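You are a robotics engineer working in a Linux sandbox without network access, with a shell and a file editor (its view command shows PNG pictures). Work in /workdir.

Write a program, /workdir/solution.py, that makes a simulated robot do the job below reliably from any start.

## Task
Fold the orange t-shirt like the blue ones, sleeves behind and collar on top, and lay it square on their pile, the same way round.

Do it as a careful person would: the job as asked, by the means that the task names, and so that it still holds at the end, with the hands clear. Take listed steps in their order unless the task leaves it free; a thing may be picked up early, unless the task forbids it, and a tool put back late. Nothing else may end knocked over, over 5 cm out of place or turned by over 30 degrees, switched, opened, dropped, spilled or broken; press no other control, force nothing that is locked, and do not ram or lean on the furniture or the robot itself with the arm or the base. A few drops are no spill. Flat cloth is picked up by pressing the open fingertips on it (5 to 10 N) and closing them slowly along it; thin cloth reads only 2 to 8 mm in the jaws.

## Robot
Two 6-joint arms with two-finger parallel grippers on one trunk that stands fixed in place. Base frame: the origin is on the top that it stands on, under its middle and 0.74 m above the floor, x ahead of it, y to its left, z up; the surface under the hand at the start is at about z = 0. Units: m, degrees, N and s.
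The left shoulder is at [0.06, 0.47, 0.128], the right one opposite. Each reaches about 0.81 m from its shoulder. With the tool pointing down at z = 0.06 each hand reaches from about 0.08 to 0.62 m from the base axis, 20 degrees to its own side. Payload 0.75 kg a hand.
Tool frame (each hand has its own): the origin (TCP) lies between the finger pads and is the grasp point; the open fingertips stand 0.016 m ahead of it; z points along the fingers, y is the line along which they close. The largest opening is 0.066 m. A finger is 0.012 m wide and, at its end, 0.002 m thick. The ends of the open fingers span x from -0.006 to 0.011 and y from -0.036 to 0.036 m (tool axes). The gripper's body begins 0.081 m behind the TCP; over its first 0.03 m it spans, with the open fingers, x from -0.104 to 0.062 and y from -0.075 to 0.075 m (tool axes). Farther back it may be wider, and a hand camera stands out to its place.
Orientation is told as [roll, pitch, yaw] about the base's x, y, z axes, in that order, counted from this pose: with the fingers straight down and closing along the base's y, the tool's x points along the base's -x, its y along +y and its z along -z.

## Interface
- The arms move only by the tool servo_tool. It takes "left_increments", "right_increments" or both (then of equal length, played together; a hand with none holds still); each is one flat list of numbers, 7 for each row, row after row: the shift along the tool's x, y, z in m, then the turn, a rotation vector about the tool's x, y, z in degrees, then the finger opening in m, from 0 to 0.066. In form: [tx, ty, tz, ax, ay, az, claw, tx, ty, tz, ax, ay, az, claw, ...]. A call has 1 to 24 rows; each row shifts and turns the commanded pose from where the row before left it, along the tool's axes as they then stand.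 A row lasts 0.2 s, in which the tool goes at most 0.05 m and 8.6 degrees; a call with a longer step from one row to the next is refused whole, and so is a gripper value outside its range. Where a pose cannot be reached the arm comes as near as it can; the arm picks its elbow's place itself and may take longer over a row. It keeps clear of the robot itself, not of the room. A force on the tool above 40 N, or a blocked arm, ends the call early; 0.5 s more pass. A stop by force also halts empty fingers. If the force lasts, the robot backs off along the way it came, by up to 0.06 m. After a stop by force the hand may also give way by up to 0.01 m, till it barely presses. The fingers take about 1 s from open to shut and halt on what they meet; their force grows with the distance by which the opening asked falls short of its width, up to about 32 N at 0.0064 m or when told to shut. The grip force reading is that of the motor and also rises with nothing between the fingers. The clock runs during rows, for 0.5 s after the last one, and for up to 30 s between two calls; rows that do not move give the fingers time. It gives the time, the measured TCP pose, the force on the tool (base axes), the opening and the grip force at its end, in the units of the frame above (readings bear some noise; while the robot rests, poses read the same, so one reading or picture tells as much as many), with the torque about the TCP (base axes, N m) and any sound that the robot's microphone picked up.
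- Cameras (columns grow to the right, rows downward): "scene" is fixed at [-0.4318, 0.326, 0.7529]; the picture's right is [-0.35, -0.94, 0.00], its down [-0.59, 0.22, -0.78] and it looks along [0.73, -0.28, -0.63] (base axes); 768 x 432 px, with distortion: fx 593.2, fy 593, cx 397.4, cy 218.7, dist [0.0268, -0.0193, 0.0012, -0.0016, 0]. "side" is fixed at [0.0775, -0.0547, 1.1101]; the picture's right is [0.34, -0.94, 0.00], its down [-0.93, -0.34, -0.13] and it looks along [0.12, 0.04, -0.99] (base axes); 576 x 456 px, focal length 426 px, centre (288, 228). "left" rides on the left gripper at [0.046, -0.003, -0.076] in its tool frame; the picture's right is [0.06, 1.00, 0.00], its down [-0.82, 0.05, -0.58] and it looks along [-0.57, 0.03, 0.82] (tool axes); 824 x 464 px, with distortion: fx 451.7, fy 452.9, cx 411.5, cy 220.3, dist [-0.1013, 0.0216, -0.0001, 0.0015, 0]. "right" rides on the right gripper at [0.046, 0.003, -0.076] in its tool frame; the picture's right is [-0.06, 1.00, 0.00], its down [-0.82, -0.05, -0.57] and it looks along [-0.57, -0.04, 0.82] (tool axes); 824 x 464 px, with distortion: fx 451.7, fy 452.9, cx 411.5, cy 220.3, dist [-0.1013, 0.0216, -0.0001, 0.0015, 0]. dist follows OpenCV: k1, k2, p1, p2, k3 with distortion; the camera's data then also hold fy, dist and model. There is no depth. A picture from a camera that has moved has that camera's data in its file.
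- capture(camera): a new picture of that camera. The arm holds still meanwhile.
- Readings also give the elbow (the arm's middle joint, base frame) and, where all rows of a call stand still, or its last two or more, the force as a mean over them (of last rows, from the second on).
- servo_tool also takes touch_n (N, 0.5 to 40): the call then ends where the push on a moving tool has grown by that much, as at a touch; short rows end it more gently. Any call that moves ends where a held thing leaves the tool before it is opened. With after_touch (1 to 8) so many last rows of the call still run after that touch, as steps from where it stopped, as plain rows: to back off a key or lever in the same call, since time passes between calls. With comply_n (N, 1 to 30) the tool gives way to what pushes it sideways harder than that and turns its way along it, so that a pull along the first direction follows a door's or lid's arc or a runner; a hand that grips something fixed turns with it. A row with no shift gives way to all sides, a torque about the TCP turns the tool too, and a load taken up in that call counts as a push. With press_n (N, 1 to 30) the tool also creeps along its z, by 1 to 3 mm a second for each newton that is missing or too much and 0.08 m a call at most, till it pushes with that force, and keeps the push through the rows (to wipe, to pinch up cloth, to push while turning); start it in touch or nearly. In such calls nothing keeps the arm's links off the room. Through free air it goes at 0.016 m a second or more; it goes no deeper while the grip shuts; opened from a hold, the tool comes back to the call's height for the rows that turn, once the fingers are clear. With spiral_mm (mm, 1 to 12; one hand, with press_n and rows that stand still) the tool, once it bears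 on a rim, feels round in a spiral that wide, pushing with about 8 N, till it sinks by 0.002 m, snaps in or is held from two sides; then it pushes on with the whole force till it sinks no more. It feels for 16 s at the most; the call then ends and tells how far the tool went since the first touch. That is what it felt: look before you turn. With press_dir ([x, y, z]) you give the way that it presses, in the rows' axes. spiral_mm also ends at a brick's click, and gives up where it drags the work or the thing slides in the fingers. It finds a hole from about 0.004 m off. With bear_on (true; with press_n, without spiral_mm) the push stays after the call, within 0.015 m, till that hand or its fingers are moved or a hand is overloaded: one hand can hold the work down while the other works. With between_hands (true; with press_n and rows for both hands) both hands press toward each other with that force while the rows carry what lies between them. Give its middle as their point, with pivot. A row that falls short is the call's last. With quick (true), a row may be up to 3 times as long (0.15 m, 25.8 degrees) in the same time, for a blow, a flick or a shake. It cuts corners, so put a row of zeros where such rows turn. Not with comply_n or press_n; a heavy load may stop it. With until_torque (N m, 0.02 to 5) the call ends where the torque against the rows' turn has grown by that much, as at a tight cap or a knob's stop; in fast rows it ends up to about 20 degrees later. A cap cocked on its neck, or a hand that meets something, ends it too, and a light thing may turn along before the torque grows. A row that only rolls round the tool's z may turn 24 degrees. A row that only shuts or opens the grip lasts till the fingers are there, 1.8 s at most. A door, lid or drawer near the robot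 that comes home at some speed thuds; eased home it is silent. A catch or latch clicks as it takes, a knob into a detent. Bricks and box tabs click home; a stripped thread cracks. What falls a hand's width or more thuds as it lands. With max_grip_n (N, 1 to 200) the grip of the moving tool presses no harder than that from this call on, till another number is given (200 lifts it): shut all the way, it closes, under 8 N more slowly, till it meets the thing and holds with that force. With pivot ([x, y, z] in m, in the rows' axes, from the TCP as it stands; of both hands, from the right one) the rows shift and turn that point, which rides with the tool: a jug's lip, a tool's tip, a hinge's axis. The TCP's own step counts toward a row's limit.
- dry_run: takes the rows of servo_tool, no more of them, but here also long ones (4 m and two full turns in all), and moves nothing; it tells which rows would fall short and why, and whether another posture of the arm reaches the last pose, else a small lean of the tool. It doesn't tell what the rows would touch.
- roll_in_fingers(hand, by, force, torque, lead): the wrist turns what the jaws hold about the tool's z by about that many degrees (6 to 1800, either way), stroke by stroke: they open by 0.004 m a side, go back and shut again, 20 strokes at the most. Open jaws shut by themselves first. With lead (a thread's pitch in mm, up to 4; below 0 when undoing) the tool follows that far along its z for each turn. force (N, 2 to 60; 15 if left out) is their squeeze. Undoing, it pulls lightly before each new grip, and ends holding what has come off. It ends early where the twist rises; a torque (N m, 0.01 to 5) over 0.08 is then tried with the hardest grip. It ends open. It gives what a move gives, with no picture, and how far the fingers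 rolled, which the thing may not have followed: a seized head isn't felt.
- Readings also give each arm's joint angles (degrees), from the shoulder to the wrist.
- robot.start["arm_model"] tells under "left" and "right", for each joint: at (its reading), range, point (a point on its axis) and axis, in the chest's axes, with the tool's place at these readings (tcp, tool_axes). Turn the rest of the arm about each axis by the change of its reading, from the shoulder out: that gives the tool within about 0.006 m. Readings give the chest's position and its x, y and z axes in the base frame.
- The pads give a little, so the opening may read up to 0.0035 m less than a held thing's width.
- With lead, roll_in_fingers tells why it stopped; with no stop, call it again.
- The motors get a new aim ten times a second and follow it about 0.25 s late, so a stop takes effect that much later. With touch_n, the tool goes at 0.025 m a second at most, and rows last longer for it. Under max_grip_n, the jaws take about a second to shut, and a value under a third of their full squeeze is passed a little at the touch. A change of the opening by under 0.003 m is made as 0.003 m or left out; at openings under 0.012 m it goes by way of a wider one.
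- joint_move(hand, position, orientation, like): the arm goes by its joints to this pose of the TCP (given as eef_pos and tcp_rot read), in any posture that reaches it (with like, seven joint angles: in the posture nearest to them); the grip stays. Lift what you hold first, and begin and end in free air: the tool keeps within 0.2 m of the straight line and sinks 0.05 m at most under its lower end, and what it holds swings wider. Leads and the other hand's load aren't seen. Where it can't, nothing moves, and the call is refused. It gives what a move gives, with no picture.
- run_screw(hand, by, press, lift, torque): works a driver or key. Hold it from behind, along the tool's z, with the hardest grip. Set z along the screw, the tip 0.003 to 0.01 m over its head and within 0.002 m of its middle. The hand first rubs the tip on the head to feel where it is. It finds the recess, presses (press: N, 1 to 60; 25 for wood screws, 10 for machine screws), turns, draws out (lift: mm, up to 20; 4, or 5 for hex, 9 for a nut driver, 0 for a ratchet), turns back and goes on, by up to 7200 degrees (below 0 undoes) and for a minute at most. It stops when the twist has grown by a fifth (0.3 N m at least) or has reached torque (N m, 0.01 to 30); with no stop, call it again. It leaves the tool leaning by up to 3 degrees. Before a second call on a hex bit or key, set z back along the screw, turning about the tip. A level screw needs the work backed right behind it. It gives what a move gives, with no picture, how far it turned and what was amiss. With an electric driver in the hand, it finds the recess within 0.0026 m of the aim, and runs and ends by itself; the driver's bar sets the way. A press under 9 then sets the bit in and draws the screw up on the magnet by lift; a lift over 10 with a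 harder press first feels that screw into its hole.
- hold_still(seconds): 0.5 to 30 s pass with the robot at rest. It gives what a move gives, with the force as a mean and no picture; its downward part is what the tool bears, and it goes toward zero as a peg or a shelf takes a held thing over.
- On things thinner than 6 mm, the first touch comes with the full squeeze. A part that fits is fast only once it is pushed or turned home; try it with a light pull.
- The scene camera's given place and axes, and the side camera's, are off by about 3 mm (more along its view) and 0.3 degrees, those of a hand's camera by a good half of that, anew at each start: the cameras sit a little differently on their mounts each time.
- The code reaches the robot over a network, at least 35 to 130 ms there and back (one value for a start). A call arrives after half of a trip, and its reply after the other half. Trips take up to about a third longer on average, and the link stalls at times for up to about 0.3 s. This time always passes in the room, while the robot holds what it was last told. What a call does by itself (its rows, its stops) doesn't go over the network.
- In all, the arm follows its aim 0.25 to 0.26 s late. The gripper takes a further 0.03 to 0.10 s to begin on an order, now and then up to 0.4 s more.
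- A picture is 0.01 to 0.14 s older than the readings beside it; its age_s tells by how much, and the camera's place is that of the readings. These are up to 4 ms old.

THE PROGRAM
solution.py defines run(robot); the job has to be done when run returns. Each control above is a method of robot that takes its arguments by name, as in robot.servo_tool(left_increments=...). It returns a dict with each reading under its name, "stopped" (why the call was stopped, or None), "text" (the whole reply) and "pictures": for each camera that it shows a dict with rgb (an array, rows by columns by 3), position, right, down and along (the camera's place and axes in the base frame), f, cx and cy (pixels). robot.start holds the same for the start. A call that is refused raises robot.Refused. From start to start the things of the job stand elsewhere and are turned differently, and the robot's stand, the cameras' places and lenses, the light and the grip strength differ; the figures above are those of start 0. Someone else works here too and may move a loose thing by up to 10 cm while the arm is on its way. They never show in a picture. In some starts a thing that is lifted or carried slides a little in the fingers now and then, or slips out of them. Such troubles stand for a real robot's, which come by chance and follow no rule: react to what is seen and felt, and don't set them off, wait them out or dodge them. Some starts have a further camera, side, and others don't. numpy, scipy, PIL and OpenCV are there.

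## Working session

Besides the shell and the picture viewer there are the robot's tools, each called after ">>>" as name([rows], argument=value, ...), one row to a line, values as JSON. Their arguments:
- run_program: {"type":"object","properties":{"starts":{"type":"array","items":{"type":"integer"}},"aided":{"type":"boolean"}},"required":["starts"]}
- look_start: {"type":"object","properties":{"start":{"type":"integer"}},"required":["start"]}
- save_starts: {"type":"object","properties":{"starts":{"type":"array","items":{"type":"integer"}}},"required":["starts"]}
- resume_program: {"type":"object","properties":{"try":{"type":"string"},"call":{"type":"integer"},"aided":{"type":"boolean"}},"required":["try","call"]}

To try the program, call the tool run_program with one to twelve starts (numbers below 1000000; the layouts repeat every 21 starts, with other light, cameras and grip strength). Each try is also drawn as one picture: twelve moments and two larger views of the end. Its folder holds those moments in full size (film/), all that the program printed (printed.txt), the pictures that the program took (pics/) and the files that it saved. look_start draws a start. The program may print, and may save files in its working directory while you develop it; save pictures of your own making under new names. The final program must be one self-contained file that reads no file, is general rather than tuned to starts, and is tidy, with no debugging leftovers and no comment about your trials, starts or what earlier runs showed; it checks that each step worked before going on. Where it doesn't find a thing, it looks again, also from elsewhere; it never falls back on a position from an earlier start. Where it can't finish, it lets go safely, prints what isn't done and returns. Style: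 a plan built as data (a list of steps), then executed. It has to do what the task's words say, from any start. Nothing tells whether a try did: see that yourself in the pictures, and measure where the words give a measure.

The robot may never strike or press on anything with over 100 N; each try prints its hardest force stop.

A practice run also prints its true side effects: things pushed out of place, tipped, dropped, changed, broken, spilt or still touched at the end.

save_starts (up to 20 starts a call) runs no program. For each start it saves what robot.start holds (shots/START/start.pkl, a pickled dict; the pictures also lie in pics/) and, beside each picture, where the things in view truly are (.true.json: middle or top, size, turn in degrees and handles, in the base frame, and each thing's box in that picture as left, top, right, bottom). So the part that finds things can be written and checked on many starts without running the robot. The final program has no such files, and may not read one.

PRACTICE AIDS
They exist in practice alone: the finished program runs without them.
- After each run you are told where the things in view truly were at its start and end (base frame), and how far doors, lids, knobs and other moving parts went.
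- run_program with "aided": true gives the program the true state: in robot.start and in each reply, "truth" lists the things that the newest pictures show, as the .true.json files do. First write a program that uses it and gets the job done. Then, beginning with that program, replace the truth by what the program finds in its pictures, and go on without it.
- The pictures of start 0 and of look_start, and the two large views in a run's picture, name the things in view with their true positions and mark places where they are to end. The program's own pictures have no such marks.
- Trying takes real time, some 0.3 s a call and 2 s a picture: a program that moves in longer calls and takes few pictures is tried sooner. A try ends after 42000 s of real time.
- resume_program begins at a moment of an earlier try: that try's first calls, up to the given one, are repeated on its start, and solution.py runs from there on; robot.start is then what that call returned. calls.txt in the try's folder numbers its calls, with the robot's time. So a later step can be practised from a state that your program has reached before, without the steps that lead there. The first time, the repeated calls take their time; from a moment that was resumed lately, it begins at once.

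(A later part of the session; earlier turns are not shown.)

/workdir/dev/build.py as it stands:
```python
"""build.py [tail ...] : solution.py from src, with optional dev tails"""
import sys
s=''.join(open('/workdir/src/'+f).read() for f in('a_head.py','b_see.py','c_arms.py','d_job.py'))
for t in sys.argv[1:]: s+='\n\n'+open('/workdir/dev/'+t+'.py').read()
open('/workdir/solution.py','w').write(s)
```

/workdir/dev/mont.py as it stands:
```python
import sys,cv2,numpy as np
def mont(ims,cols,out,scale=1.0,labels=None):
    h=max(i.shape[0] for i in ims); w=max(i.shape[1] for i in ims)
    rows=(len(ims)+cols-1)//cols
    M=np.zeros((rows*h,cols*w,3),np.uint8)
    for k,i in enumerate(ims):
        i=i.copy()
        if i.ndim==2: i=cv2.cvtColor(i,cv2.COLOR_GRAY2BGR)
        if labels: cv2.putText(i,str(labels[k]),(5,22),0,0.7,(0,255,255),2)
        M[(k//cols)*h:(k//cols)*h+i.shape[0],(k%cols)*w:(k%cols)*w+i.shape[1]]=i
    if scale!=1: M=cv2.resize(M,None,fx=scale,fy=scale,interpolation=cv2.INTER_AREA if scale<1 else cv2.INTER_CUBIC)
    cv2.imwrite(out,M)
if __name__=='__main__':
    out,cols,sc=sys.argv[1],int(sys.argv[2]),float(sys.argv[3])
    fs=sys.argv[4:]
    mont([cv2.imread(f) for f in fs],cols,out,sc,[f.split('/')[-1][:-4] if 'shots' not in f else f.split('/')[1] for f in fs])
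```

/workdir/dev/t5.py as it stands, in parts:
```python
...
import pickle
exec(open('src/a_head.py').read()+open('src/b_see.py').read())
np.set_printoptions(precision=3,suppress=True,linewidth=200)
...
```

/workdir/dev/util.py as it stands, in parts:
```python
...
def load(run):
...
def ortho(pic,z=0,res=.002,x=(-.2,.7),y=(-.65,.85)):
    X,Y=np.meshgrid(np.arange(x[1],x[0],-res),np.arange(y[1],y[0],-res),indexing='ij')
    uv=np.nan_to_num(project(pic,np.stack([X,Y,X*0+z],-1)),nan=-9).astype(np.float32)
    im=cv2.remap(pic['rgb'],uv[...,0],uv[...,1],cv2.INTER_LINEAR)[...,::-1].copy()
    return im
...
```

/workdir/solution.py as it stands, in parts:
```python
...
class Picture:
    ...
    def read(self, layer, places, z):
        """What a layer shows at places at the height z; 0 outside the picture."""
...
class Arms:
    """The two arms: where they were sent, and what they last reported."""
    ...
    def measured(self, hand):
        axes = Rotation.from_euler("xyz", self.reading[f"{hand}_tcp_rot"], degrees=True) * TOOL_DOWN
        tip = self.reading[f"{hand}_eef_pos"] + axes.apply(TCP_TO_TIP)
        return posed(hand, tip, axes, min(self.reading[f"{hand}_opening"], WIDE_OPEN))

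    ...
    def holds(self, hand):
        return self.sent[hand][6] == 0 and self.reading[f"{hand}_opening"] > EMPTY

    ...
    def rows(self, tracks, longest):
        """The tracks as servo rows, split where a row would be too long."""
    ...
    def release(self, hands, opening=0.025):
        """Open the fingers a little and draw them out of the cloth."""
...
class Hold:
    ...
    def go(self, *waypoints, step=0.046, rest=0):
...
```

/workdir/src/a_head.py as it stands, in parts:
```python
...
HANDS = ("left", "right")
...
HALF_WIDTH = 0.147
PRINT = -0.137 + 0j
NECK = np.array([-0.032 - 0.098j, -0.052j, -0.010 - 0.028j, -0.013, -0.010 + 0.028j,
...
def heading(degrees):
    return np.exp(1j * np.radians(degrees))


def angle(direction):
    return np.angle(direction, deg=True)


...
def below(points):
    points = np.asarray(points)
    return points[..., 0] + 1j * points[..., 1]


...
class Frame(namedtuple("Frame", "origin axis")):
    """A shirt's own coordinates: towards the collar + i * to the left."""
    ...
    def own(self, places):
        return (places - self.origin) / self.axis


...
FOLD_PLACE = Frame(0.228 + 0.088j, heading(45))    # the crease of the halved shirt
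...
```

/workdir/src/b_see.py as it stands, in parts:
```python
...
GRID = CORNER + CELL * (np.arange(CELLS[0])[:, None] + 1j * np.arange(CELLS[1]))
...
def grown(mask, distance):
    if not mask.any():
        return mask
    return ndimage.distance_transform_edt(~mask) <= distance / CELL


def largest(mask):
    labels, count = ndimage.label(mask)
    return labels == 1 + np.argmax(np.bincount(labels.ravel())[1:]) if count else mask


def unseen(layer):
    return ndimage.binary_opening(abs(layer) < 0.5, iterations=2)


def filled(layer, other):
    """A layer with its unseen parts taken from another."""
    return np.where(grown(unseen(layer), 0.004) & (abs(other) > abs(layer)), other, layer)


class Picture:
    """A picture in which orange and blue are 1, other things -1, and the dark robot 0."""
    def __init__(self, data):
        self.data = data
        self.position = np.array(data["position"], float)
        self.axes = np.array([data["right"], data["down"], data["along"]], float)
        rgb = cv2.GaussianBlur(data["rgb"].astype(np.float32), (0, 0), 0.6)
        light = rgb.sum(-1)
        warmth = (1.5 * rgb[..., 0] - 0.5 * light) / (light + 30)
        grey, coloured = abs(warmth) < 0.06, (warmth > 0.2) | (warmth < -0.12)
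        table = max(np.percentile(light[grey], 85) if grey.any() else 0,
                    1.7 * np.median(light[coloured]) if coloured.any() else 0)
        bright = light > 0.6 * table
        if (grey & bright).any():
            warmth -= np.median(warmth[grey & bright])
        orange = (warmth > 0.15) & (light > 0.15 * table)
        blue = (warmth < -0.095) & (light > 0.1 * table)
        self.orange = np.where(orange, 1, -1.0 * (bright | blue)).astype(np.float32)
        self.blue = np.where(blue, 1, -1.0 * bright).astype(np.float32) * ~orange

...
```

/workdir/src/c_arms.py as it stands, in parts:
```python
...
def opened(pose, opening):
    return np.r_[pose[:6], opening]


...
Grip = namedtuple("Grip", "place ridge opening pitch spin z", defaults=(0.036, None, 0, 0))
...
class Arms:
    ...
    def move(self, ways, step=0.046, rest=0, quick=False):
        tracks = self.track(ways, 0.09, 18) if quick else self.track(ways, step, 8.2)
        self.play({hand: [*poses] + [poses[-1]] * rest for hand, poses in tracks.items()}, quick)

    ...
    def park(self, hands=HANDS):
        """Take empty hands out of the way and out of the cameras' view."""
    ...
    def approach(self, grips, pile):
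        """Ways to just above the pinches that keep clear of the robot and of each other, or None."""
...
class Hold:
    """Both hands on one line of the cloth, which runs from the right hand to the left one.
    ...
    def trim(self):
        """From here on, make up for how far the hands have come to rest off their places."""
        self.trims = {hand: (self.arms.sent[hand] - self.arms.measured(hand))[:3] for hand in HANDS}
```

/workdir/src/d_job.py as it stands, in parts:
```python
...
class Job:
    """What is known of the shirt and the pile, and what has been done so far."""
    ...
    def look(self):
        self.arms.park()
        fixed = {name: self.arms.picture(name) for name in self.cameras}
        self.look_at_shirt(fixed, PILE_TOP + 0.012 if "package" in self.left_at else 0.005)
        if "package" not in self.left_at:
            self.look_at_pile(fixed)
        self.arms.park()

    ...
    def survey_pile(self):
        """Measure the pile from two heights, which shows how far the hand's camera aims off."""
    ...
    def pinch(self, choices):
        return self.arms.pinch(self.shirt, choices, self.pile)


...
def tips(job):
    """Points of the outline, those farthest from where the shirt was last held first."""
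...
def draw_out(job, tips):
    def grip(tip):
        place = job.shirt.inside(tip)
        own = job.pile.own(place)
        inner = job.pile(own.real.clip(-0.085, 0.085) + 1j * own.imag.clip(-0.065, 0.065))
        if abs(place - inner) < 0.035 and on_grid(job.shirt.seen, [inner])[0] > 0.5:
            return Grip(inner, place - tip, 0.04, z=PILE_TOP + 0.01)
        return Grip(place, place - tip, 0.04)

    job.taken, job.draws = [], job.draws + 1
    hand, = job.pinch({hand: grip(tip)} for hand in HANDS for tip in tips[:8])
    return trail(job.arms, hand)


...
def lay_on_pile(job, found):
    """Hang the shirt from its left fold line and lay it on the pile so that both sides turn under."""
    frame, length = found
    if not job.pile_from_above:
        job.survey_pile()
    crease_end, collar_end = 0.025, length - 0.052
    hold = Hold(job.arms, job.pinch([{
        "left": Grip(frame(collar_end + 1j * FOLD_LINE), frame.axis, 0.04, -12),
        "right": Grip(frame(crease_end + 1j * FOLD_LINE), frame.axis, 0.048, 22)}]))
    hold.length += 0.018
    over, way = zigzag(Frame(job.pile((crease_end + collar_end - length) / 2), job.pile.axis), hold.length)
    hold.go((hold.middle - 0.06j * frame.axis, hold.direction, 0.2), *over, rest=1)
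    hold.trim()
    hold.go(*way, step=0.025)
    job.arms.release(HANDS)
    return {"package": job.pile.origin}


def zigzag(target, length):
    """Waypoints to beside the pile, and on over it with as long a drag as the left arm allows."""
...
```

```bash
cd /workdir; python3 - <<'E'
s=open('src/a_head.py').read()
s=s.replace('PRINT = -0.137 + 0j','PRINT = -0.145 + 0.005j')
open('src/a_head.py','w').write(s)
s=open('src/d_job.py').read()
s=s.replace('''    hand, = job.pinch({hand: grip(tip)} for hand in HANDS for tip in tips[:8])
''','''    job.missed.append(tips[0])
    hand, = job.pinch({hand: grip(tip)} for hand in HANDS for tip in tips[:8])
    job.missed.clear()
''')
s=s.replace('''    hold.go(*way, step=0.025)
    job.arms.release(HANDS)
    return {"package": job.pile.origin}''','''    job.left_at = {"package": job.pile.origin}
    hold.go(*way, step=0.025)
    job.arms.release(HANDS)
    return job.left_at''').replace('length - 0.052','length - 0.056')
open('src/d_job.py','w').write(s)
E
cat > dev/tail.py <<'E'
# ---- development logging
exec(r'''
import pickle as _pickle, time as _time, os as _os
np.set_printoptions(precision=3,suppress=True,linewidth=200); cv2.setNumThreads(1)
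_LOG=open('log.txt','w'); _T0=_time.time()
START_NO=int(_os.getcwd().split('start')[-1].split('_')[0]) if 'start' in _os.getcwd() else 0
def log(*a):
    _LOG.write(' '.join(map(str,a))+'\n'); _LOG.flush()
class Logged:
    STD=('time:','left_','right_','chest','left joints','right joints','stops so far')
    def __init__(s,r): s._r=r; s.start=r.start; s.Refused=r.Refused; s._n=0; s._f=open('log.pkl','wb'); s.truth=None; s.pile=None; s.t=0; s._w('start',{},r.start)
    def _w(s,name,kw,rep):
        d={k:v for k,v in rep.items() if k!='pictures'}
        if rep.get('pictures'): d['pictures']={c:{k:(v if k!='rgb' else cv2.imencode('.jpg',v,[1,95])[1]) for k,v in p.items()} for c,p in rep['pictures'].items()}
        for o in rep.get('truth') or []:
            if 'orange' in o['name']: s.truth=o
            if 'blue' in o['name'] and o['centre'][2]>.02: s.pile=o
        s.t=rep.get('time',s.t)
        _pickle.dump((s._n,name,kw,d),s._f); s._f.flush()
    def mark(s,tag,**kw):
        _pickle.dump((s._n,'mark',tag,dict(kw,truth_now=s.truth,pile_now=s.pile)),s._f); s._f.flush()
        o=s.truth
        log('#%d t=%.1f real=%.0f'%(s._n,s.t,_time.time()-_T0),tag,('top %s open %s'%(o.get('top_z'),o['lies_open'])) if o else '')
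    def __getattr__(s,name):
        f=getattr(s._r,name)
        def g(**kw):
            try: rep=f(**kw)
            except s.Refused as e:
                log('  #%d %s REFUSED %s'%(s._n+1,name,e)); raise
            s._n+=1; s._w(name,kw,rep)
            ex=[l for l in rep['text'].split('\n') if not l.startswith(s.STD) and 'every row is in reach' not in l]
            if ex and name!='capture': log('  !! #%d %s: %s'%(s._n,name,' | '.join(ex)[:330]))
            return rep
        return g
def print(*a): log('>> #%d t=%.1f'%(_R._n,_R.t),*a)
def _after(cls,name,f):
    old=getattr(cls,name)
    def new(*a,**k):
        r=old(*a,**k); f(r,*a,**k); return r
    setattr(cls,name,new)
def _show(arms,tag,hands=HANDS):
    for h in hands:
        m=arms.measured(h); L=arms.reading
        log('    %s #%d t=%.1f'%(tag,_R._n,L['time']),h,m[:3],np.round(m[3:6]),'err',np.round((m-arms.sent[h])[:3]*1000),'F',L[h+'_wrist_force'],'op',L[h+'_opening'],L[h+'_gripper_force'])
def _looked(r,job):
    _R.mark('look',seen=np.round(job.shirt.seen*100).astype(np.int8),pile=tuple(job.pile),left_at=dict(job.left_at))
    t=_R.pile; e=''
    if t: T=Frame(below(t['centre']),heading(t['yaw']+90)); e='err %s %.1f'%(np.round(T.own(job.pile.origin)*1000),angle(job.pile.axis/T.axis))
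    log('    pile',np.round(job.pile.origin,3),round(angle(job.pile.axis),1),job.pile_from_above,e)
_after(Job,'look',_looked)
_after(Job,'survey_pile',lambda r,job:log('    surveyed',np.round(job.pile.origin,3),round(angle(job.pile.axis),1),_R.pile and (_R.pile['centre'],_R.pile['yaw']+90)))
_after(Picture,'shift_of',lambda r,*a:log('    shift',np.round(r[0]*1000),'agree %.2f'%r[1]))
_after(Arms,'view',lambda r,arms,place,*a:log('    view',np.round(place,3),a))
_after(Arms,'press',lambda r,arms,grips:(_R.mark('grips',grips={h:tuple(g) for h,g in grips.items()}),_show(arms,'press',grips)))
def _gone(r,hold,*a,**k):
    _show(hold.arms,'hold'); _R.capture(camera='scene'); _R.mark('hang')
_after(Hold,'go',_gone)
_check=Arms.check_hold
def _checked(arms,hands):
    if not all(arms.holds(h) for h in hands): _show(arms,'lost',hands)
    _check(arms,hands)
Arms.check_hold=_checked
_run=run
def run(robot):
    global _R
    _R=Logged(robot)
    try: _run(_R)
    except Exception:
        import traceback; log(traceback.format_exc()); raise
''')
E
cat > dev/fake2.py <<'E'
"""dry check of solution.py: a kinematic stand-in that shows a series of still states"""
import sys,os,time; sys.path.insert(0,'/workdir/dev')
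from util import *
from scipy.spatial.transform import Rotation as Rot
R0=np.diag([-1.,1,-1])
def states(spec):
    out=[]
    for run,tags in spec:
        last={}
        for k,name,kw,d in load('/workdir/runs/'+run):
            if name!='mark': last.update(d.get('pictures') or {})
            if name=='start' and 'start' in tags or name=='mark' and kw in tags: out.append(dict(last))
    return out
class Fake:
    class Refused(Exception): pass
    def __init__(s,S):
        s.S=S; s.k=-1; s.rep=dict(pickle.load(open('/workdir/shots/7/start.pkl','rb'))); s.start=dict(s.rep); s.rep['pictures']={}
        s.P={h:(np.array(s.rep[h+'_eef_pos']),Rot.from_euler('xyz',s.rep[h+'_tcp_rot'],degrees=True).as_matrix()@R0) for h in('left','right')}
    def capture(s,camera):
        if camera=='side': s.k=min(s.k+1,len(s.S)-1)
        return dict(s.rep,pictures={camera:s.S[s.k]['scene' if camera=='scene' else 'side']},text='')
    def dry_run(s,**kw): return {'text':'every row is in reach','stopped':None}
    def joint_move(s,hand,position,orientation,like):
        print('   resync',np.array(position)-s.P[hand][0]); s.P[hand]=np.array(position),Rot.from_euler('xyz',orientation,degrees=True).as_matrix()@R0; return dict(s.rep,text='',stopped=None)
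    def servo_tool(s,**kw):
        r=dict(s.rep,text='',stopped=None,pictures={})
        for h in s.P:
            if h+'_increments' not in kw: continue
            p,R=s.P[h]; rows=np.reshape(kw[h+'_increments'],(-1,7)); k=3 if kw.get('quick') else 1
            assert np.isfinite(rows).all() and np.linalg.norm(rows[:,:3],axis=1).max()<=.05*k and np.linalg.norm(rows[:,3:6],axis=1).max()<=8.6*k and len(rows)<=24,rows
            for w in rows: p=p+R@w[:3]; R=R@Rot.from_rotvec(w[3:6],degrees=True).as_matrix()
            s.P[h]=p,R; q=p-[0,0,.02*np.hypot(p[0]-.06,abs(p[1]-(.47 if h=='left' else -.47)))]
            r[h+'_eef_pos']=list(q); r[h+'_tcp_rot']=list(Rot.from_matrix(R@R0).as_euler('xyz',degrees=True)); r[h+'_opening']=max(.003,w[6]); r[h+'_wrist_force']=[0,0,12. if q[2]<.015 else 0]; r[h+'_gripper_force']=30
        r['time']=s.rep['time']+.5+.2*len(rows); s.rep=r; return r
if __name__=='__main__':
    S=states([('007_start7',('start','lay1','two0')),('007_start1',('two1',)),('007_start7',('two2',)),('029_start7',('half',)),('035_start7',('done',))])
    D="/tmp/999_start0"; os.makedirs(D,exist_ok=True); f=Fake(S); os.chdir(D); sys.path.insert(0,'/workdir'); import solution; t=time.process_time(); solution.run(f); print('cpu',time.process_time()-t); print(open('log.txt').read())
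E
python3 dev/build.py tail; python3 dev/fake2.py | cut -c1-170
```

```text
   resync [0. 0. 0.]
   resync [ 0.  0. -0.]
cpu 3.5574006900000006
  !! #1 servo_tool: 
  !! #2 joint_move: 
  !! #3 joint_move: 
  !! #6 servo_tool: 
    view (0.224+0.09j) ()
  !! #8 servo_tool: 
    view (0.142+0.09j) ()
  !! #10 servo_tool: 
#10 t=7.0 real=0 look 
    pile (0.232-0.142j) 27.8 True 
>> #10 t=7.0 draw the shirt out
  !! #12 servo_tool: 
  !! #13 servo_tool: 
    shift 0j agree 0.98
  !! #15 servo_tool: 
#15 t=11.9 real=0 grips 
    press #15 t=11.9 left [ 0.147  0.278 -0.002] [-0.  0. -9.] err [-0.  0. -0.] F [0, 0, 12.0] op 0.04 30
  !! #16 servo_tool: 
  !! #17 servo_tool: 
  !! #18 servo_tool: 
  !! #19 servo_tool: 
  !! #20 servo_tool: 
  !! #21 servo_tool: 
  !! #22 servo_tool: 
  !! #25 servo_tool: 
    view (0.386-0.046j) ()
  !! #27 servo_tool: 
    view (0.456-0.098j) ()
  !! #29 servo_tool: 
  !! #30 servo_tool: 
    view (0.316+0.008j) ()
  !! #32 servo_tool: 
#32 t=38.5 real=1 look 
    pile (0.232-0.141j) 27.0 True 
>> #32 t=38.5 open it by its ends
  !! #35 servo_tool: 
  !! #36 servo_tool: 
    shift 0j agree 0.98
    shift -2j agree 0.96
  !! #39 servo_tool: 
#39 t=43.6 real=1 grips 
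    press #39 t=43.6 left [ 0.255  0.19  -0.002] [0. 0. 2.] err [ 0.  0. -0.] F [0, 0, 12.0] op 0.036 30
    press #39 t=43.6 right [ 0.499 -0.129 -0.002] [ -3. -12.  74.] err [-0.  0. -0.] F [0, 0, 12.0] op 0.036 30
  !! #40 servo_tool: 
  !! #41 servo_tool: 
  !! #42 servo_tool: 
    hold #42 t=48.5 left [0.21 0.32 0.41] [ 11.  -0. -45.] err [0. 0. 0.] F [0, 0, 0] op 0.003 30
    hold #42 t=48.5 right [ 0.21 -0.    0.41] [37. -0.  3.] err [-0. -0.  0.] F [0, 0, 0] op 0.003 30
#43 t=48.5 real=1 hang 
  !! #44 servo_tool: 
    hold #44 t=52.0 left [0.48  0.32  0.025] [ -0.  -0. -70.] err [ 0.  0. -0.] F [0, 0, 0] op 0.003 30
    hold #44 t=52.0 right [ 0.48  -0.     0.025] [15.  0. 27.] err [-0. -0.  0.] F [0, 0, 0] op 0.003 30
#45 t=52.0 real=1 hang 
  !! #46 servo_tool: 
  !! #47 servo_tool: 
  !! #48 servo_tool: 
  !! #51 servo_tool: 
    view (0.196+0.204j) ()
  !! #53 servo_tool: 
  !! #54 servo_tool: 
    view (0.338-0.032j) ()
  !! #56 servo_tool: 
    view (0.162-0.052j) ()
  !! #58 servo_tool: 
#58 t=69.4 real=2 look 
    pile (0.237-0.142j) 24.6 True 
>> #58 t=69.4 lay its chest open
  !! #61 servo_tool: 
  !! #62 servo_tool: 
    shift -2j agree 0.98
    shift 0j agree 0.99
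  !! #65 servo_tool: 
#65 t=74.5 real=2 grips 
    press #65 t=74.5 left [ 0.407  0.108 -0.002] [-0.  0. 82.] err [ 0.  0. -0.] F [0, 0, 12.0] op 0.036 30
    press #65 t=74.5 right [ 0.231 -0.02  -0.002] [-22. -11.  25.] err [-0. -0. -0.] F [0, 0, 12.0] op 0.036 30
  !! #66 servo_tool: 
  !! #67 servo_tool: 
  !! #68 servo_tool: 
    hold #68 t=80.0 left [0.428 0.15  0.42 ] [38. -0. 41.] err [0. 0. 0.] F [0, 0, 0] op 0.003 30
    hold #68 t=80.0 right [0.192 0.15  0.42 ] [ 66.  -0. -18.] err [-0. -0.  0.] F [0, 0, 0] op 0.003 30
#69 t=80.0 real=2 hang 
  !! #70 servo_tool: 
    hold #70 t=84.3 left [0.428 0.072 0.02 ] [ 0.  0. 47.] err [-0.  0. -0.] F [0, 0, 0] op 0.003 30
    hold #70 t=84.3 right [0.192 0.072 0.02 ] [  0.   0. -16.] err [-0. -0. -0.] F [0, 0, 0] op 0.003 30
#71 t=84.3 real=2 hang 
  !! #72 servo_tool: 
  !! #73 servo_tool: 
  !! #74 servo_tool: 
  !! #77 servo_tool: 
    view (0.46+0.246j) ()
  !! #79 servo_tool: 
#79 t=93.4 real=2 look 
    pile (0.079-0.229j) 13.8 True 
>> #79 t=93.4 spread it face up
  !! #82 servo_tool: 
  !! #83 servo_tool: 
    shift 0j agree 0.99
    shift 0j agree 0.98
  !! #86 servo_tool: 
#86 t=98.3 real=2 grips 
    press #86 t=98.3 left [ 0.245  0.124 -0.002] [-0.  0. 33.] err [-0. -0. -0.] F [0, 0, 12.0] op 0.036 30
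    press #86 t=98.3 right [ 0.466  0.003 -0.002] [ 15. -10. -32.] err [-0. -0.  0.] F [0, 0, 12.0] op 0.036 30
  !! #87 servo_tool: 
  !! #88 servo_tool: 
  !! #89 servo_tool: 
    hold #89 t=103.4 left [0.22  0.316 0.43 ] [ 16.  -0. -46.] err [ 0. -0.  0.] F [0, 0, 0] op 0.003 30
    hold #89 t=103.4 right [0.22  0.044 0.43 ] [  49.   -0. -118.] err [-0. -0.  0.] F [0, 0, 0] op 0.003 30
#90 t=103.4 real=2 hang 
  !! #91 servo_tool: 
    hold #91 t=107.1 left [0.485 0.316 0.02 ] [ -0.  -0. -70.] err [ 0. -0. -0.] F [0, 0, 0] op 0.003 30
    hold #91 t=107.1 right [0.485 0.044 0.02 ] [ 24.   0. -95.] err [-0. -0.  0.] F [0, 0, 0] op 0.003 30
#92 t=107.1 real=2 hang 
  !! #93 servo_tool: 
  !! #94 servo_tool: 
  !! #95 servo_tool: 
  !! #98 servo_tool: 
    view (0.222-0.028j) ()
  !! #100 servo_tool: 
    view (0.456-0.102j) ()
  !! #102 servo_tool: 
#102 t=120.5 real=2 look 
    pile (0.227-0.144j) 28.8 True 
>> #102 t=120.5 fold the hem behind
  !! #105 servo_tool: 
  !! #106 servo_tool: 
    shift 0j agree 0.99
    shift 0j agree 0.98
  !! #109 servo_tool: 
#109 t=125.6 real=2 grips 
    press #109 t=125.6 left [ 0.348  0.257 -0.002] [ -0.  -0. -53.] err [-0. -0. -0.] F [0, 0, 12.0] op 0.034 30
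    press #109 t=125.6 right [ 0.352 -0.013 -0.002] [-0.  0. 33.] err [-0. -0. -0.] F [0, 0, 12.0] op 0.034 30
  !! #110 servo_tool: 
  !! #111 servo_tool: 
  !! #112 servo_tool: 
    hold #112 t=130.7 left [0.306 0.371 0.25 ] [ -0.   0. -23.] err [ 0. -0. -0.] F [0, 0, 0] op 0.003 30
    hold #112 t=130.7 right [0.511 0.166 0.25 ] [82.  0. 80.] err [-0. -0.  0.] F [0, 0, 0] op 0.003 30
#113 t=130.7 real=2 hang 
  !! #114 servo_tool: 
    hold #114 t=134.0 left [0.129 0.194 0.017] [-13.  21.  34.] err [-0.  0. -0.] F [0, 0, 0] op 0.003 30
    hold #114 t=134.0 right [ 0.334 -0.011  0.017] [39. -9. 79.] err [-0. -0.  0.] F [0, 0, 0] op 0.003 30
#115 t=134.0 real=2 hang 
  !! #116 servo_tool: 
  !! #117 servo_tool: 
  !! #118 servo_tool: 
#120 t=138.5 real=3 look 
    pile (0.221-0.156j) 28.5 True 
>> #120 t=138.5 lay it on the pile with the sleeves behind
  !! #123 servo_tool: 
  !! #124 servo_tool: 
    shift 0j agree 0.99
    shift 0j agree 0.99
  !! #127 servo_tool: 
#127 t=143.8 real=3 grips 
    press #127 t=143.8 left [ 0.29   0.263 -0.002] [ -0. -12.  88.] err [-0.  0. -0.] F [0, 0, 12.0] op 0.04 30
    press #127 t=143.8 right [ 0.186  0.156 -0.002] [ 19. -12. -31.] err [-0. -0.  0.] F [0, 0, 12.0] op 0.048 30
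  !! #128 servo_tool: 
  !! #129 servo_tool: 
  !! #130 servo_tool: 
    hold #130 t=148.7 left [ 0.284 -0.021  0.362] [ 36. -12.  94.] err [-0.  0.  0.] F [0, 0, 0] op 0.003 30
    hold #130 t=148.7 right [ 0.136 -0.101  0.362] [ 15. -17. -48.] err [ 0. -0.  0.] F [0, 0, 0] op 0.003 30
#131 t=148.7 real=3 hang 
  !! #132 servo_tool: 
  !! #133 servo_tool: 
    hold #133 t=155.5 left [ 0.24  -0.049  0.062] [46. -9. 94.] err [-0.  0.  0.] F [0, 0, 0] op 0.003 30
    hold #133 t=155.5 right [ 0.087 -0.117  0.062] [  2. -24. -59.] err [-0. -0. -0.] F [0, 0, 0] op 0.003 30
#134 t=155.5 real=3 hang 
  !! #135 servo_tool: 
  !! #136 servo_tool: 
  !! #137 servo_tool: 
  !! #140 servo_tool: 
    view (0.254-0.246j) ()
  !! #142 servo_tool: 
    view (0.186-0.278j) ()
  !! #144 servo_tool: 
    view (0.326-0.208j) ()
  !! #146 servo_tool: 
#146 t=169.2 real=3 look 
    pile (0.221-0.156j) 28.5 True 
>> #146 t=169.2 The shirt lies folded on the pile.
```

```bash
cd /workdir; cat > dev/t8.py <<'E'
import sys; sys.path.insert(0,'/workdir/dev')
from util import load,mont,ortho
import pickle
exec(open('src/a_head.py').read()+open('src/b_see.py').read())
data={d[0]:d for d in pickle.load(open('/tmp/views.pkl','rb'))}
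P=[pickle.load(open('shots/%d/start.pkl'%k,'rb'))['pictures']['side'] for k in(7,11,654321)]+[data[k][1]['side'] for k in('007_start7 lay1','007_start7 two2','007_start12 two0','007_start0 lay2','007_start17 lay1')]
ims=[]
for d in P:
    p=Picture(d); s=p.read(p.orange,GRID,.005); b=p.read(p.blue,GRID,.005); im=np.dstack([(s+1)*100]*3).astype(np.uint8); im[b>.5]=(200,80,0); im[grown(largest(s>.5),.012)&unseen(s)]=(0,0,255)
    ims+=[ortho(d,.005,.002,(-.11,.63),(-.5,.62))[:370,:560],im[::-1,::-1].copy()]
mont(ims,4,'view/a.png',.68,['']*len(ims))
E
python3 dev/t8.py; python3 - <<'E'
import sys; sys.path.insert(0,'/workdir/dev')
from util import *
for r in ('029_start7','035_start7'):
  for n,name,kw,d in load('/workdir/runs/'+r):
    if name=='capture' and kw['camera']=='side': print(r,n,[(o['centre'],o['yaw']) for o in d['truth'] if 'blue' in o['name']])
E
```

```text
029_start7 1 []
029_start7 19 []
029_start7 41 []
029_start7 50 []
035_start7 1 []
035_start7 24 []
```

View /workdir/view/a.png

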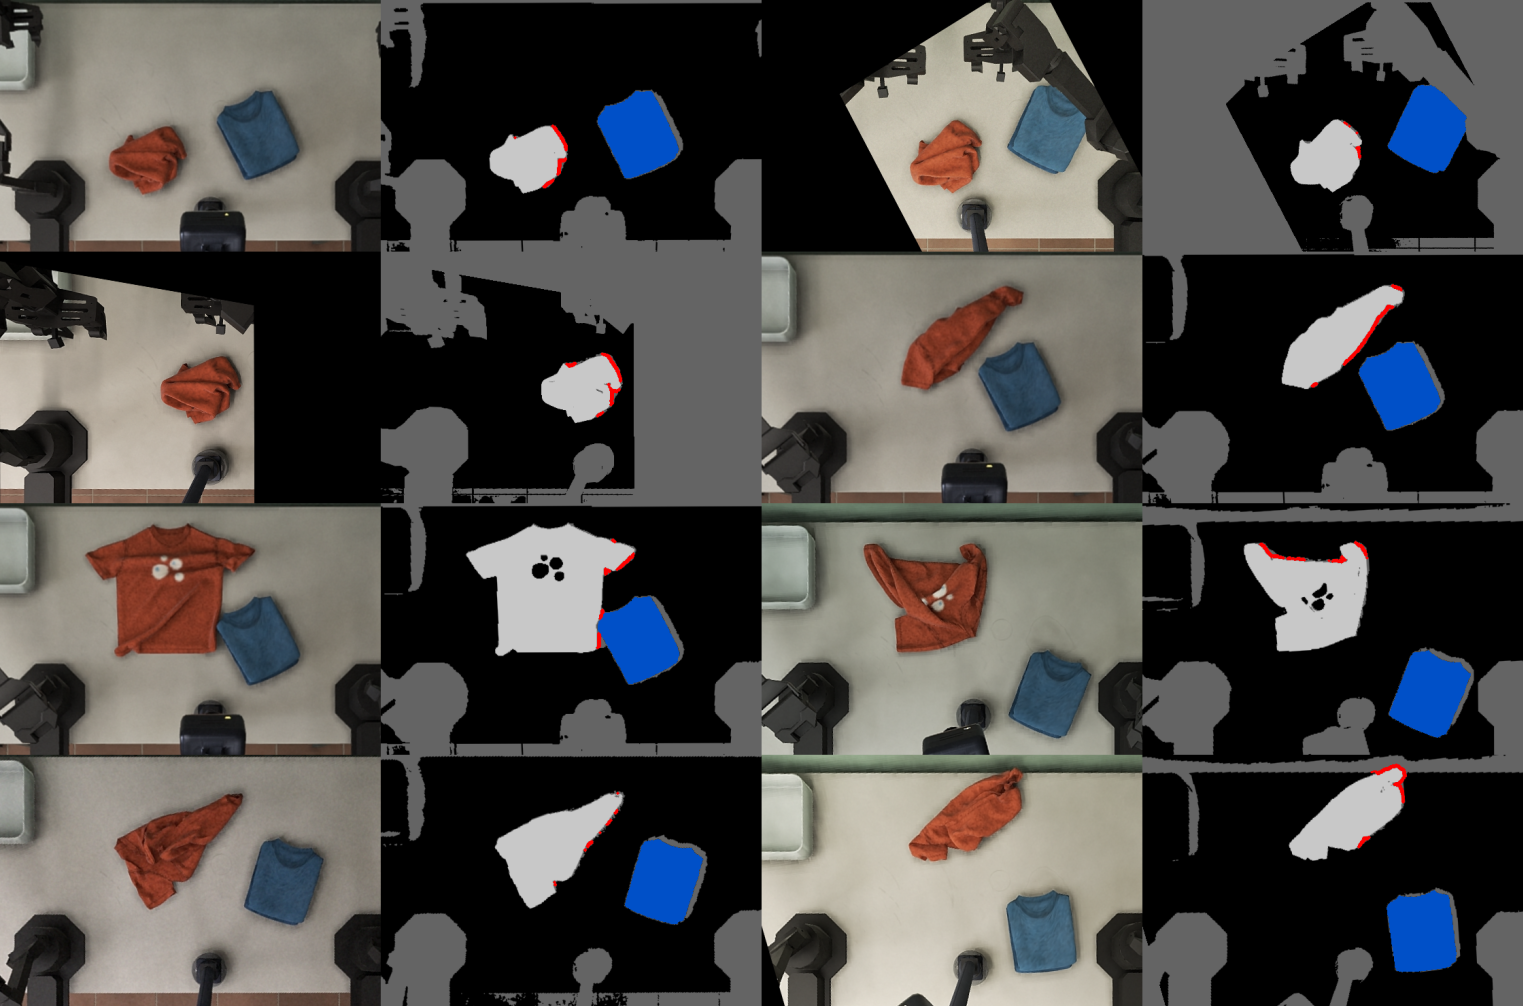

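```bash
cd /workdir; python3 - <<'E'
s=open('src/b_see.py').read()
s=s.replace('''def unseen(layer):
    return ndimage.binary_opening(abs(layer) < 0.5, iterations=2)


def filled(layer, other):
    """A layer with its unseen parts taken from another."""
    return np.where(grown(unseen(layer), 0.004) & (abs(other) > abs(layer)), other, layer)
''','''def unseen(layer):
    """The hidden parts of a layer; shadows along an edge are too thin to count."""
    return grown(~grown(abs(layer) > 0.5, 0.01), 0.016)


def filled(layer, other):
    """A layer with its unseen parts taken from another."""
    return np.where(unseen(layer) & (abs(other) > abs(layer)), other, layer)
''').replace('bright = light > 0.6 * table','bright = light > 0.52 * table')
open('src/b_see.py','w').write(s)
E
cat > dev/zt.py <<'E'
def _run(robot):
    job=Job(robot); arms=job.arms
    job.look(); job.survey_pile()
    t=robot.pile; job.pile=Frame(below(t['centre']),heading(t['yaw']+90)) if t else job.pile
    Arms.check_hold=lambda *a:None
    F=FOLD_PLACE; grips={"left": Grip(F(.175+.095j), F.axis, 0.04, -12),"right": Grip(F(.025+.095j), F.axis, 0.048, 22)}
    ways=arms.approach(grips,job.pile); arms.move({h:[opened(w[0],0)] for h,w in ways.items()},quick=True)
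    hold=Hold(arms,grips); hold.length=.168
    over,way=zigzag(Frame(job.pile(-.015),job.pile.axis),hold.length)
    try:
        hold.go((hold.middle-.06j*F.axis,hold.direction,.2),*over,rest=1); hold.trim()
        for w in (way[:1],way[1:3],way[3:5],way[5:]):
            log('  way',np.round(job.pile.own(w[-1][0]),3),np.round(w[-1][1:],3)); hold.go(*w,step=.035)
        arms.release(HANDS); arms.park()
    except Trouble as e: log('TROUBLE',e); _show(arms,'stop')
E
python3 dev/build.py tail zt; python3 dev/fake2.py | grep -v '!!' | cut -c1-170 | tail -22; python3 dev/build.py tail;  python3 dev/fake2.py | grep  'view\|>>'; python3 dev/build.py tail zt
```

```text
    view (0.232-0.142j) (np.float64(0.27),)
    surveyed (0.232-0.142j) 27.0 None
    hold #14 t=16.0 left [ 0.285 -0.008  0.362] [ 34. -12.  92.] err [ 0. -0.  0.] F [0, 0, 0] op 0.003 30
    hold #14 t=16.0 right [ 0.135 -0.084  0.362] [ 14. -17. -50.] err [-0.  0.  0.] F [0, 0, 0] op 0.003 30
#15 t=16.0 real=0 hang 
  way (0.015+0.04j) [27.048  0.289  0.     0.   ]
    hold #16 t=17.3 left [ 0.302 -0.061  0.289] [ 32. -12.  93.] err [ 0. -0.  0.] F [0, 0, 0] op 0.003 30
    hold #16 t=17.3 right [ 0.152 -0.137  0.289] [ 15. -16. -45.] err [-0.  0.  0.] F [0, 0, 0] op 0.003 30
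#17 t=17.3 real=1 hang 
  way (0.015-0.165j) [27.048  0.179  0.     0.   ]
    hold #18 t=19.6 left [ 0.395 -0.244  0.179] [ 81. -12.  92.] err [ 0. -0.  0.] F [0, 0, 0] op 0.003 30
    hold #18 t=19.6 right [ 0.245 -0.32   0.179] [ 22.  -4. -11.] err [-0.  0.  0.] F [0, 0, 0] op 0.003 30
#19 t=19.6 real=1 hang 
  way (-0-0.04j) [27.048  0.169  0.     0.   ]
    hold #20 t=21.7 left [ 0.325 -0.139  0.169] [ 35. -12.  94.] err [ 0. -0.  0.] F [0, 0, 0] op 0.003 30
    hold #20 t=21.7 right [ 0.175 -0.215  0.169] [ 18. -13. -36.] err [-0.  0.  0.] F [0, 0, 0] op 0.003 30
#21 t=21.7 real=1 hang 
  way (-0.015+0.091j) [ 22.61    0.062 -45.    -10.   ]
    hold #22 t=23.6 left [ 0.254 -0.035  0.062] [ 45. -11.  91.] err [ 0. -0.  0.] F [0, 0, 0] op 0.003 30
    hold #22 t=23.6 right [ 0.099 -0.099  0.062] [  2. -24. -59.] err [-0.  0. -0.] F [0, 0, 0] op 0.003 30
#23 t=23.6 real=1 hang 

>> #5 t=1.3 draw the shirt out
>> #19 t=19.7 open it by its ends
>> #37 t=37.3 lay its chest open
>> #38 t=37.3   the place to pinch is out of reach
>> #40 t=37.3 lay its chest open
    view (0.22-0.028j) ()
>> #61 t=63.9 fold the hem behind
>> #79 t=81.9 lay it on the pile with the sleeves behind
>> #98 t=103.2 The shirt lies folded on the pile.
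```

>>> run_program(starts=[1,4,14,16,17,15,12,8,5,20,3,11], aided=true)

```text
start 1: the program ran to its end; ended at 34 s after 26 calls; force stops 0; side effects: none; picture: runs/036_start1/film.png
truly, at the start (base frame, m): orange t-shirt middle [0.12, 0.149, 0.028], its own corners (two of the hem, then the upper outer ends) [[0.072, 0.13, 0.002], [0.106, 0.181, 0.002], [0.073, 0.21, 0.01], [0.118, 0.08, 0.001]], the middle of its top edge [0.182, 0.154, 0.016], 20% lying open; shallow washing basket middle [0.43, 0.6, 0.03], turned -90.0 degrees; folded blue t-shirt middle [0.073, -0.228, 0.031], turned -75.0 degrees
truly, at the end (base frame, m): orange t-shirt middle [0.12, 0.149, 0.028], its own corners (two of the hem, then the upper outer ends) [[0.072, 0.13, 0.002], [0.106, 0.181, 0.002], [0.073, 0.21, 0.01], [0.118, 0.08, 0.001]], the middle of its top edge [0.182, 0.154, 0.016], 20% lying open; shallow washing basket middle [0.43, 0.6, 0.03], turned -90.0 degrees

start 4: the program ran to its end; ended at 40 s after 29 calls; force stops 0; side effects: none; picture: runs/036_start4/film.png
truly, at the start (base frame, m): orange t-shirt middle [0.069, 0.162, 0.028], its own corners (two of the hem, then the upper outer ends) [[0.037, 0.122, 0.002], [0.041, 0.184, 0.002], [-0.001, 0.193, 0.01], [0.102, 0.102, 0.001]], the middle of its top edge [0.121, 0.197, 0.015], 20% lying open; folded blue t-shirt middle [0.099, -0.216, 0.031], turned -107.0 degrees; folded blue t-shirt middle [0.097, -0.212, 0.01], turned -109.0 degrees
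truly, at the end (base frame, m): orange t-shirt middle [0.069, 0.162, 0.028], its own corners (two of the hem, then the upper outer ends) [[0.037, 0.122, 0.002], [0.041, 0.184, 0.002], [-0.001, 0.193, 0.01], [0.102, 0.102, 0.001]], the middle of its top edge [0.121, 0.197, 0.015], 20% lying open; shallow washing basket middle [0.43, 0.65, 0.03], turned -90.0 degrees

start 14: the program ran to its end; ended at 40 s after 29 calls; force stops 0; side effects: none; picture: runs/036_start14/film.png
truly, at the start (base frame, m): orange t-shirt middle [0.112, 0.142, 0.028], its own corners (two of the hem, then the upper outer ends) [[0.091, 0.095, 0.002], [0.08, 0.155, 0.002], [0.037, 0.154, 0.01], [0.159, 0.091, 0.001]], the middle of its top edge [0.154, 0.189, 0.016], 20% lying open; shallow washing basket middle [0.43, 0.6, 0.03], turned -90.0 degrees; folded blue t-shirt middle [0.151, -0.202, 0.031], turned -63.0 degrees; folded blue t-shirt middle [0.147, -0.204, 0.01], turned -65.0 degrees
truly, at the end (base frame, m): orange t-shirt middle [0.112, 0.142, 0.028], its own corners (two of the hem, then the upper outer ends) [[0.091, 0.095, 0.002], [0.08, 0.155, 0.002], [0.037, 0.154, 0.01], [0.159, 0.091, 0.001]], the middle of its top edge [0.154, 0.189, 0.016], 20% lying open; shallow washing basket middle [0.43, 0.6, 0.03], turned -90.0 degrees; folded blue t-shirt middle [0.151, -0.202, 0.031], turned -63.0 degrees

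start 16: the program ran to its end; ended at 36 s after 26 calls; force stops 0; side effects: none; picture: runs/036_start16/film.png
truly, at the start (base frame, m): orange t-shirt middle [0.173, 0.164, 0.028], its own corners (two of the hem, then the upper outer ends) [[0.125, 0.145, 0.002], [0.159, 0.196, 0.002], [0.127, 0.225, 0.01], [0.171, 0.095, 0.001]], the middle of its top edge [0.235, 0.169, 0.015], 20% lying open; folded blue t-shirt middle [0.151, -0.214, 0.031], turned -59.0 degrees; folded blue t-shirt middle [0.147, -0.216, 0.01], turned -62.0 degrees; shallow washing basket middle [0.48, 0.65, 0.03], turned -90.0 degrees
truly, at the end (base frame, m): orange t-shirt middle [0.173, 0.164, 0.028], its own corners (two of the hem, then the upper outer ends) [[0.125, 0.145, 0.002], [0.159, 0.196, 0.002], [0.127, 0.225, 0.01], [0.171, 0.095, 0.001]], the middle of its top edge [0.235, 0.169, 0.015], 20% lying open; shallow washing basket middle [0.48, 0.65, 0.03], turned -90.0 degrees; folded blue t-shirt middle [0.151, -0.214, 0.031], turned -59.0 degrees

start 17: the program ran to its end; ended at 34 s after 26 calls; force stops 0; side effects: none; picture: runs/036_start17/film.png
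truly, at the start (base frame, m): orange t-shirt middle [0.182, 0.132, 0.028], its own corners (two of the hem, then the upper outer ends) [[0.144, 0.097, 0.002], [0.157, 0.157, 0.002], [0.117, 0.172, 0.01], [0.205, 0.067, 0.001]], the middle of its top edge [0.238, 0.159, 0.016], 20% lying open; folded blue t-shirt middle [0.108, -0.205, 0.031], turned -82.0 degrees; shallow washing basket middle [0.43, 0.6, 0.03], turned -90.0 degrees; folded blue t-shirt middle [0.108, -0.197, 0.01], turned -85.0 degrees
truly, at the end (base frame, m): orange t-shirt middle [0.182, 0.132, 0.028], its own corners (two of the hem, then the upper outer ends) [[0.144, 0.097, 0.002], [0.157, 0.157, 0.002], [0.117, 0.172, 0.01], [0.205, 0.067, 0.001]], the middle of its top edge [0.238, 0.159, 0.016], 20% lying open; shallow washing basket middle [0.43, 0.6, 0.03], turned -90.0 degrees

start 15: the program ran to its end; ended at 34 s after 26 calls; force stops 0; side effects: none; picture: runs/036_start15/film.png
truly, at the start (base frame, m): orange t-shirt middle [0.167, 0.049, 0.028], its own corners (two of the hem, then the upper outer ends) [[0.124, 0.02, 0.002], [0.145, 0.077, 0.002], [0.107, 0.098, 0.01], [0.18, -0.018, 0.001]], the middle of its top edge [0.226, 0.069, 0.016], 20% lying open; folded blue t-shirt middle [0.165, -0.236, 0.031], turned -86.0 degrees; folded blue t-shirt middle [0.166, -0.231, 0.01], turned -89.0 degrees; shallow washing basket middle [0.43, 0.6, 0.03], turned -90.0 degrees
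truly, at the end (base frame, m): orange t-shirt middle [0.167, 0.049, 0.028], its own corners (two of the hem, then the upper outer ends) [[0.124, 0.02, 0.002], [0.145, 0.077, 0.002], [0.107, 0.098, 0.01], [0.18, -0.018, 0.001]], the middle of its top edge [0.226, 0.069, 0.016], 20% lying open; shallow washing basket middle [0.43, 0.6, 0.03], turned -90.0 degrees; folded blue t-shirt middle [0.165, -0.236, 0.031], turned -86.0 degrees; folded blue t-shirt middle [0.166, -0.231, 0.01], turned -89.0 degrees

start 12: the program ran to its end; ended at 30 s after 22 calls; force stops 0; side effects: none; picture: runs/036_start12/film.png
truly, at the start (base frame, m): orange t-shirt middle [0.187, 0.094, 0.028], its own corners (two of the hem, then the upper outer ends) [[0.145, 0.065, 0.002], [0.167, 0.123, 0.002], [0.129, 0.144, 0.01], [0.2, 0.027, 0.001]], the middle of its top edge [0.247, 0.113, 0.015], 20% lying open; shallow washing basket middle [0.43, 0.6, 0.03], turned -90.0 degrees; folded blue t-shirt middle [0.071, -0.226, 0.031], turned -111.0 degrees
truly, at the end (base frame, m): orange t-shirt middle [0.187, 0.094, 0.028], its own corners (two of the hem, then the upper outer ends) [[0.145, 0.065, 0.002], [0.167, 0.123, 0.002], [0.129, 0.144, 0.01], [0.2, 0.027, 0.001]], the middle of its top edge [0.247, 0.113, 0.015], 20% lying open; folded blue t-shirt middle [0.071, -0.226, 0.031], turned -111.0 degrees; folded blue t-shirt middle [0.069, -0.218, 0.01], turned -114.0 degrees

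start 8: the program ran to its end; ended at 40 s after 29 calls; force stops 0; side effects: none; picture: runs/036_start8/film.png
truly, at the start (base frame, m): orange t-shirt middle [0.148, 0.184, 0.028], its own corners (two of the hem, then the upper outer ends) [[0.115, 0.145, 0.002], [0.121, 0.206, 0.002], [0.079, 0.217, 0.01], [0.178, 0.121, 0.001]], the middle of its top edge [0.201, 0.217, 0.016], 20% lying open; folded blue t-shirt middle [0.199, -0.216, 0.031], turned -62.0 degrees; folded blue t-shirt middle [0.196, -0.217, 0.01], turned -65.0 degrees
truly, at the end (base frame, m): orange t-shirt middle [0.148, 0.184, 0.028], its own corners (two of the hem, then the upper outer ends) [[0.115, 0.145, 0.002], [0.121, 0.206, 0.002], [0.079, 0.217, 0.01], [0.178, 0.121, 0.001]], the middle of its top edge [0.201, 0.217, 0.016], 20% lying open; shallow washing basket middle [0.48, 0.65, 0.03], turned -90.0 degrees; folded blue t-shirt middle [0.199, -0.216, 0.031], turned -62.0 degrees; folded blue t-shirt middle [0.196, -0.217, 0.01], turned -65.0 degrees

start 5: the program ran to its end; ended at 33 s after 26 calls; force stops 0; side effects: none; picture: runs/036_start5/film.png
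truly, at the start (base frame, m): orange t-shirt middle [0.237, 0.173, 0.028], its own corners (two of the hem, then the upper outer ends) [[0.193, 0.146, 0.002], [0.218, 0.202, 0.002], [0.182, 0.226, 0.01], [0.246, 0.104, 0.001]], the middle of its top edge [0.298, 0.187, 0.016], 20% lying open; folded blue t-shirt middle [0.24, -0.265, 0.031], turned -90.0 degrees; folded blue t-shirt middle [0.239, -0.263, 0.01], turned -92.0 degrees; shallow washing basket middle [0.48, 0.65, 0.03], turned -90.0 degrees
truly, at the end (base frame, m): orange t-shirt middle [0.237, 0.173, 0.028], its own corners (two of the hem, then the upper outer ends) [[0.193, 0.146, 0.002], [0.218, 0.202, 0.002], [0.182, 0.226, 0.01], [0.246, 0.104, 0.001]], the middle of its top edge [0.298, 0.187, 0.016], 20% lying open; shallow washing basket middle [0.48, 0.65, 0.03], turned -90.0 degrees; folded blue t-shirt middle [0.24, -0.265, 0.031], turned -90.0 degrees; folded blue t-shirt middle [0.239, -0.263, 0.01], turned -92.0 degrees

start 20: the program ran to its end; ended at 35 s after 26 calls; force stops 0; side effects: none; picture: runs/036_start20/film.png
truly, at the start (base frame, m): orange t-shirt middle [0.228, 0.053, 0.028], its own corners (two of the hem, then the upper outer ends) [[0.183, 0.027, 0.002], [0.21, 0.083, 0.002], [0.174, 0.107, 0.01], [0.236, -0.016, 0.001]], the middle of its top edge [0.289, 0.066, 0.015], 20% lying open; folded blue t-shirt middle [0.222, -0.246, 0.031], turned -81.0 degrees; folded blue t-shirt middle [0.222, -0.237, 0.01], turned -84.0 degrees; shallow washing basket middle [0.48, 0.55, 0.03], turned -90.0 degrees
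truly, at the end (base frame, m): orange t-shirt middle [0.228, 0.053, 0.028], its own corners (two of the hem, then the upper outer ends) [[0.183, 0.027, 0.002], [0.21, 0.083, 0.002], [0.174, 0.107, 0.01], [0.236, -0.016, 0.001]], the middle of its top edge [0.289, 0.066, 0.015], 20% lying open; shallow washing basket middle [0.48, 0.55, 0.03], turned -90.0 degrees; folded blue t-shirt middle [0.222, -0.246, 0.031], turned -81.0 degrees; folded blue t-shirt middle [0.222, -0.237, 0.01], turned -84.0 degrees

start 3: the program ran to its end; ended at 37 s after 26 calls; force stops 0; side effects: none; picture: runs/036_start3/film.png
truly, at the start (base frame, m): orange t-shirt middle [0.219, 0.025, 0.028], its own corners (two of the hem, then the upper outer ends) [[0.181, -0.01, 0.002], [0.194, 0.05, 0.002], [0.154, 0.066, 0.01], [0.242, -0.04, 0.001]], the middle of its top edge [0.275, 0.052, 0.016], 20% lying open; folded blue t-shirt middle [0.233, -0.251, 0.031], turned -104.0 degrees; folded blue t-shirt middle [0.231, -0.249, 0.01], turned -107.0 degrees; shallow washing basket middle [0.48, 0.55, 0.03], turned -90.0 degrees
truly, at the end (base frame, m): orange t-shirt middle [0.219, 0.025, 0.028], its own corners (two of the hem, then the upper outer ends) [[0.181, -0.01, 0.002], [0.194, 0.05, 0.002], [0.154, 0.066, 0.01], [0.242, -0.04, 0.001]], the middle of its top edge [0.275, 0.052, 0.016], 20% lying open; shallow washing basket middle [0.48, 0.55, 0.03], turned -90.0 degrees; folded blue t-shirt middle [0.233, -0.251, 0.031], turned -104.0 degrees; folded blue t-shirt middle [0.231, -0.249, 0.01], turned -107.0 degrees

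start 11: the program ran to its end; ended at 34 s after 26 calls; force stops 0; side effects: none; picture: runs/036_start11/film.png
truly, at the start (base frame, m): orange t-shirt middle [0.162, 0.073, 0.028], its own corners (two of the hem, then the upper outer ends) [[0.139, 0.027, 0.002], [0.13, 0.087, 0.002], [0.087, 0.087, 0.01], [0.207, 0.02, 0.001]], the middle of its top edge [0.205, 0.118, 0.015], 20% lying open; folded blue t-shirt middle [0.254, -0.226, 0.031], turned -115.0 degrees; folded blue t-shirt middle [0.252, -0.218, 0.01], turned -118.0 degrees
truly, at the end (base frame, m): orange t-shirt middle [0.162, 0.073, 0.028], its own corners (two of the hem, then the upper outer ends) [[0.139, 0.027, 0.002], [0.13, 0.087, 0.002], [0.087, 0.087, 0.01], [0.207, 0.02, 0.001]], the middle of its top edge [0.205, 0.118, 0.015], 20% lying open; shallow washing basket middle [0.48, 0.55, 0.03], turned -90.0 degrees; folded blue t-shirt middle [0.257, -0.224, 0.031], turned -113.0 degrees; folded blue t-shirt middle [0.255, -0.215, 0.01], turned -116.0 degrees
```

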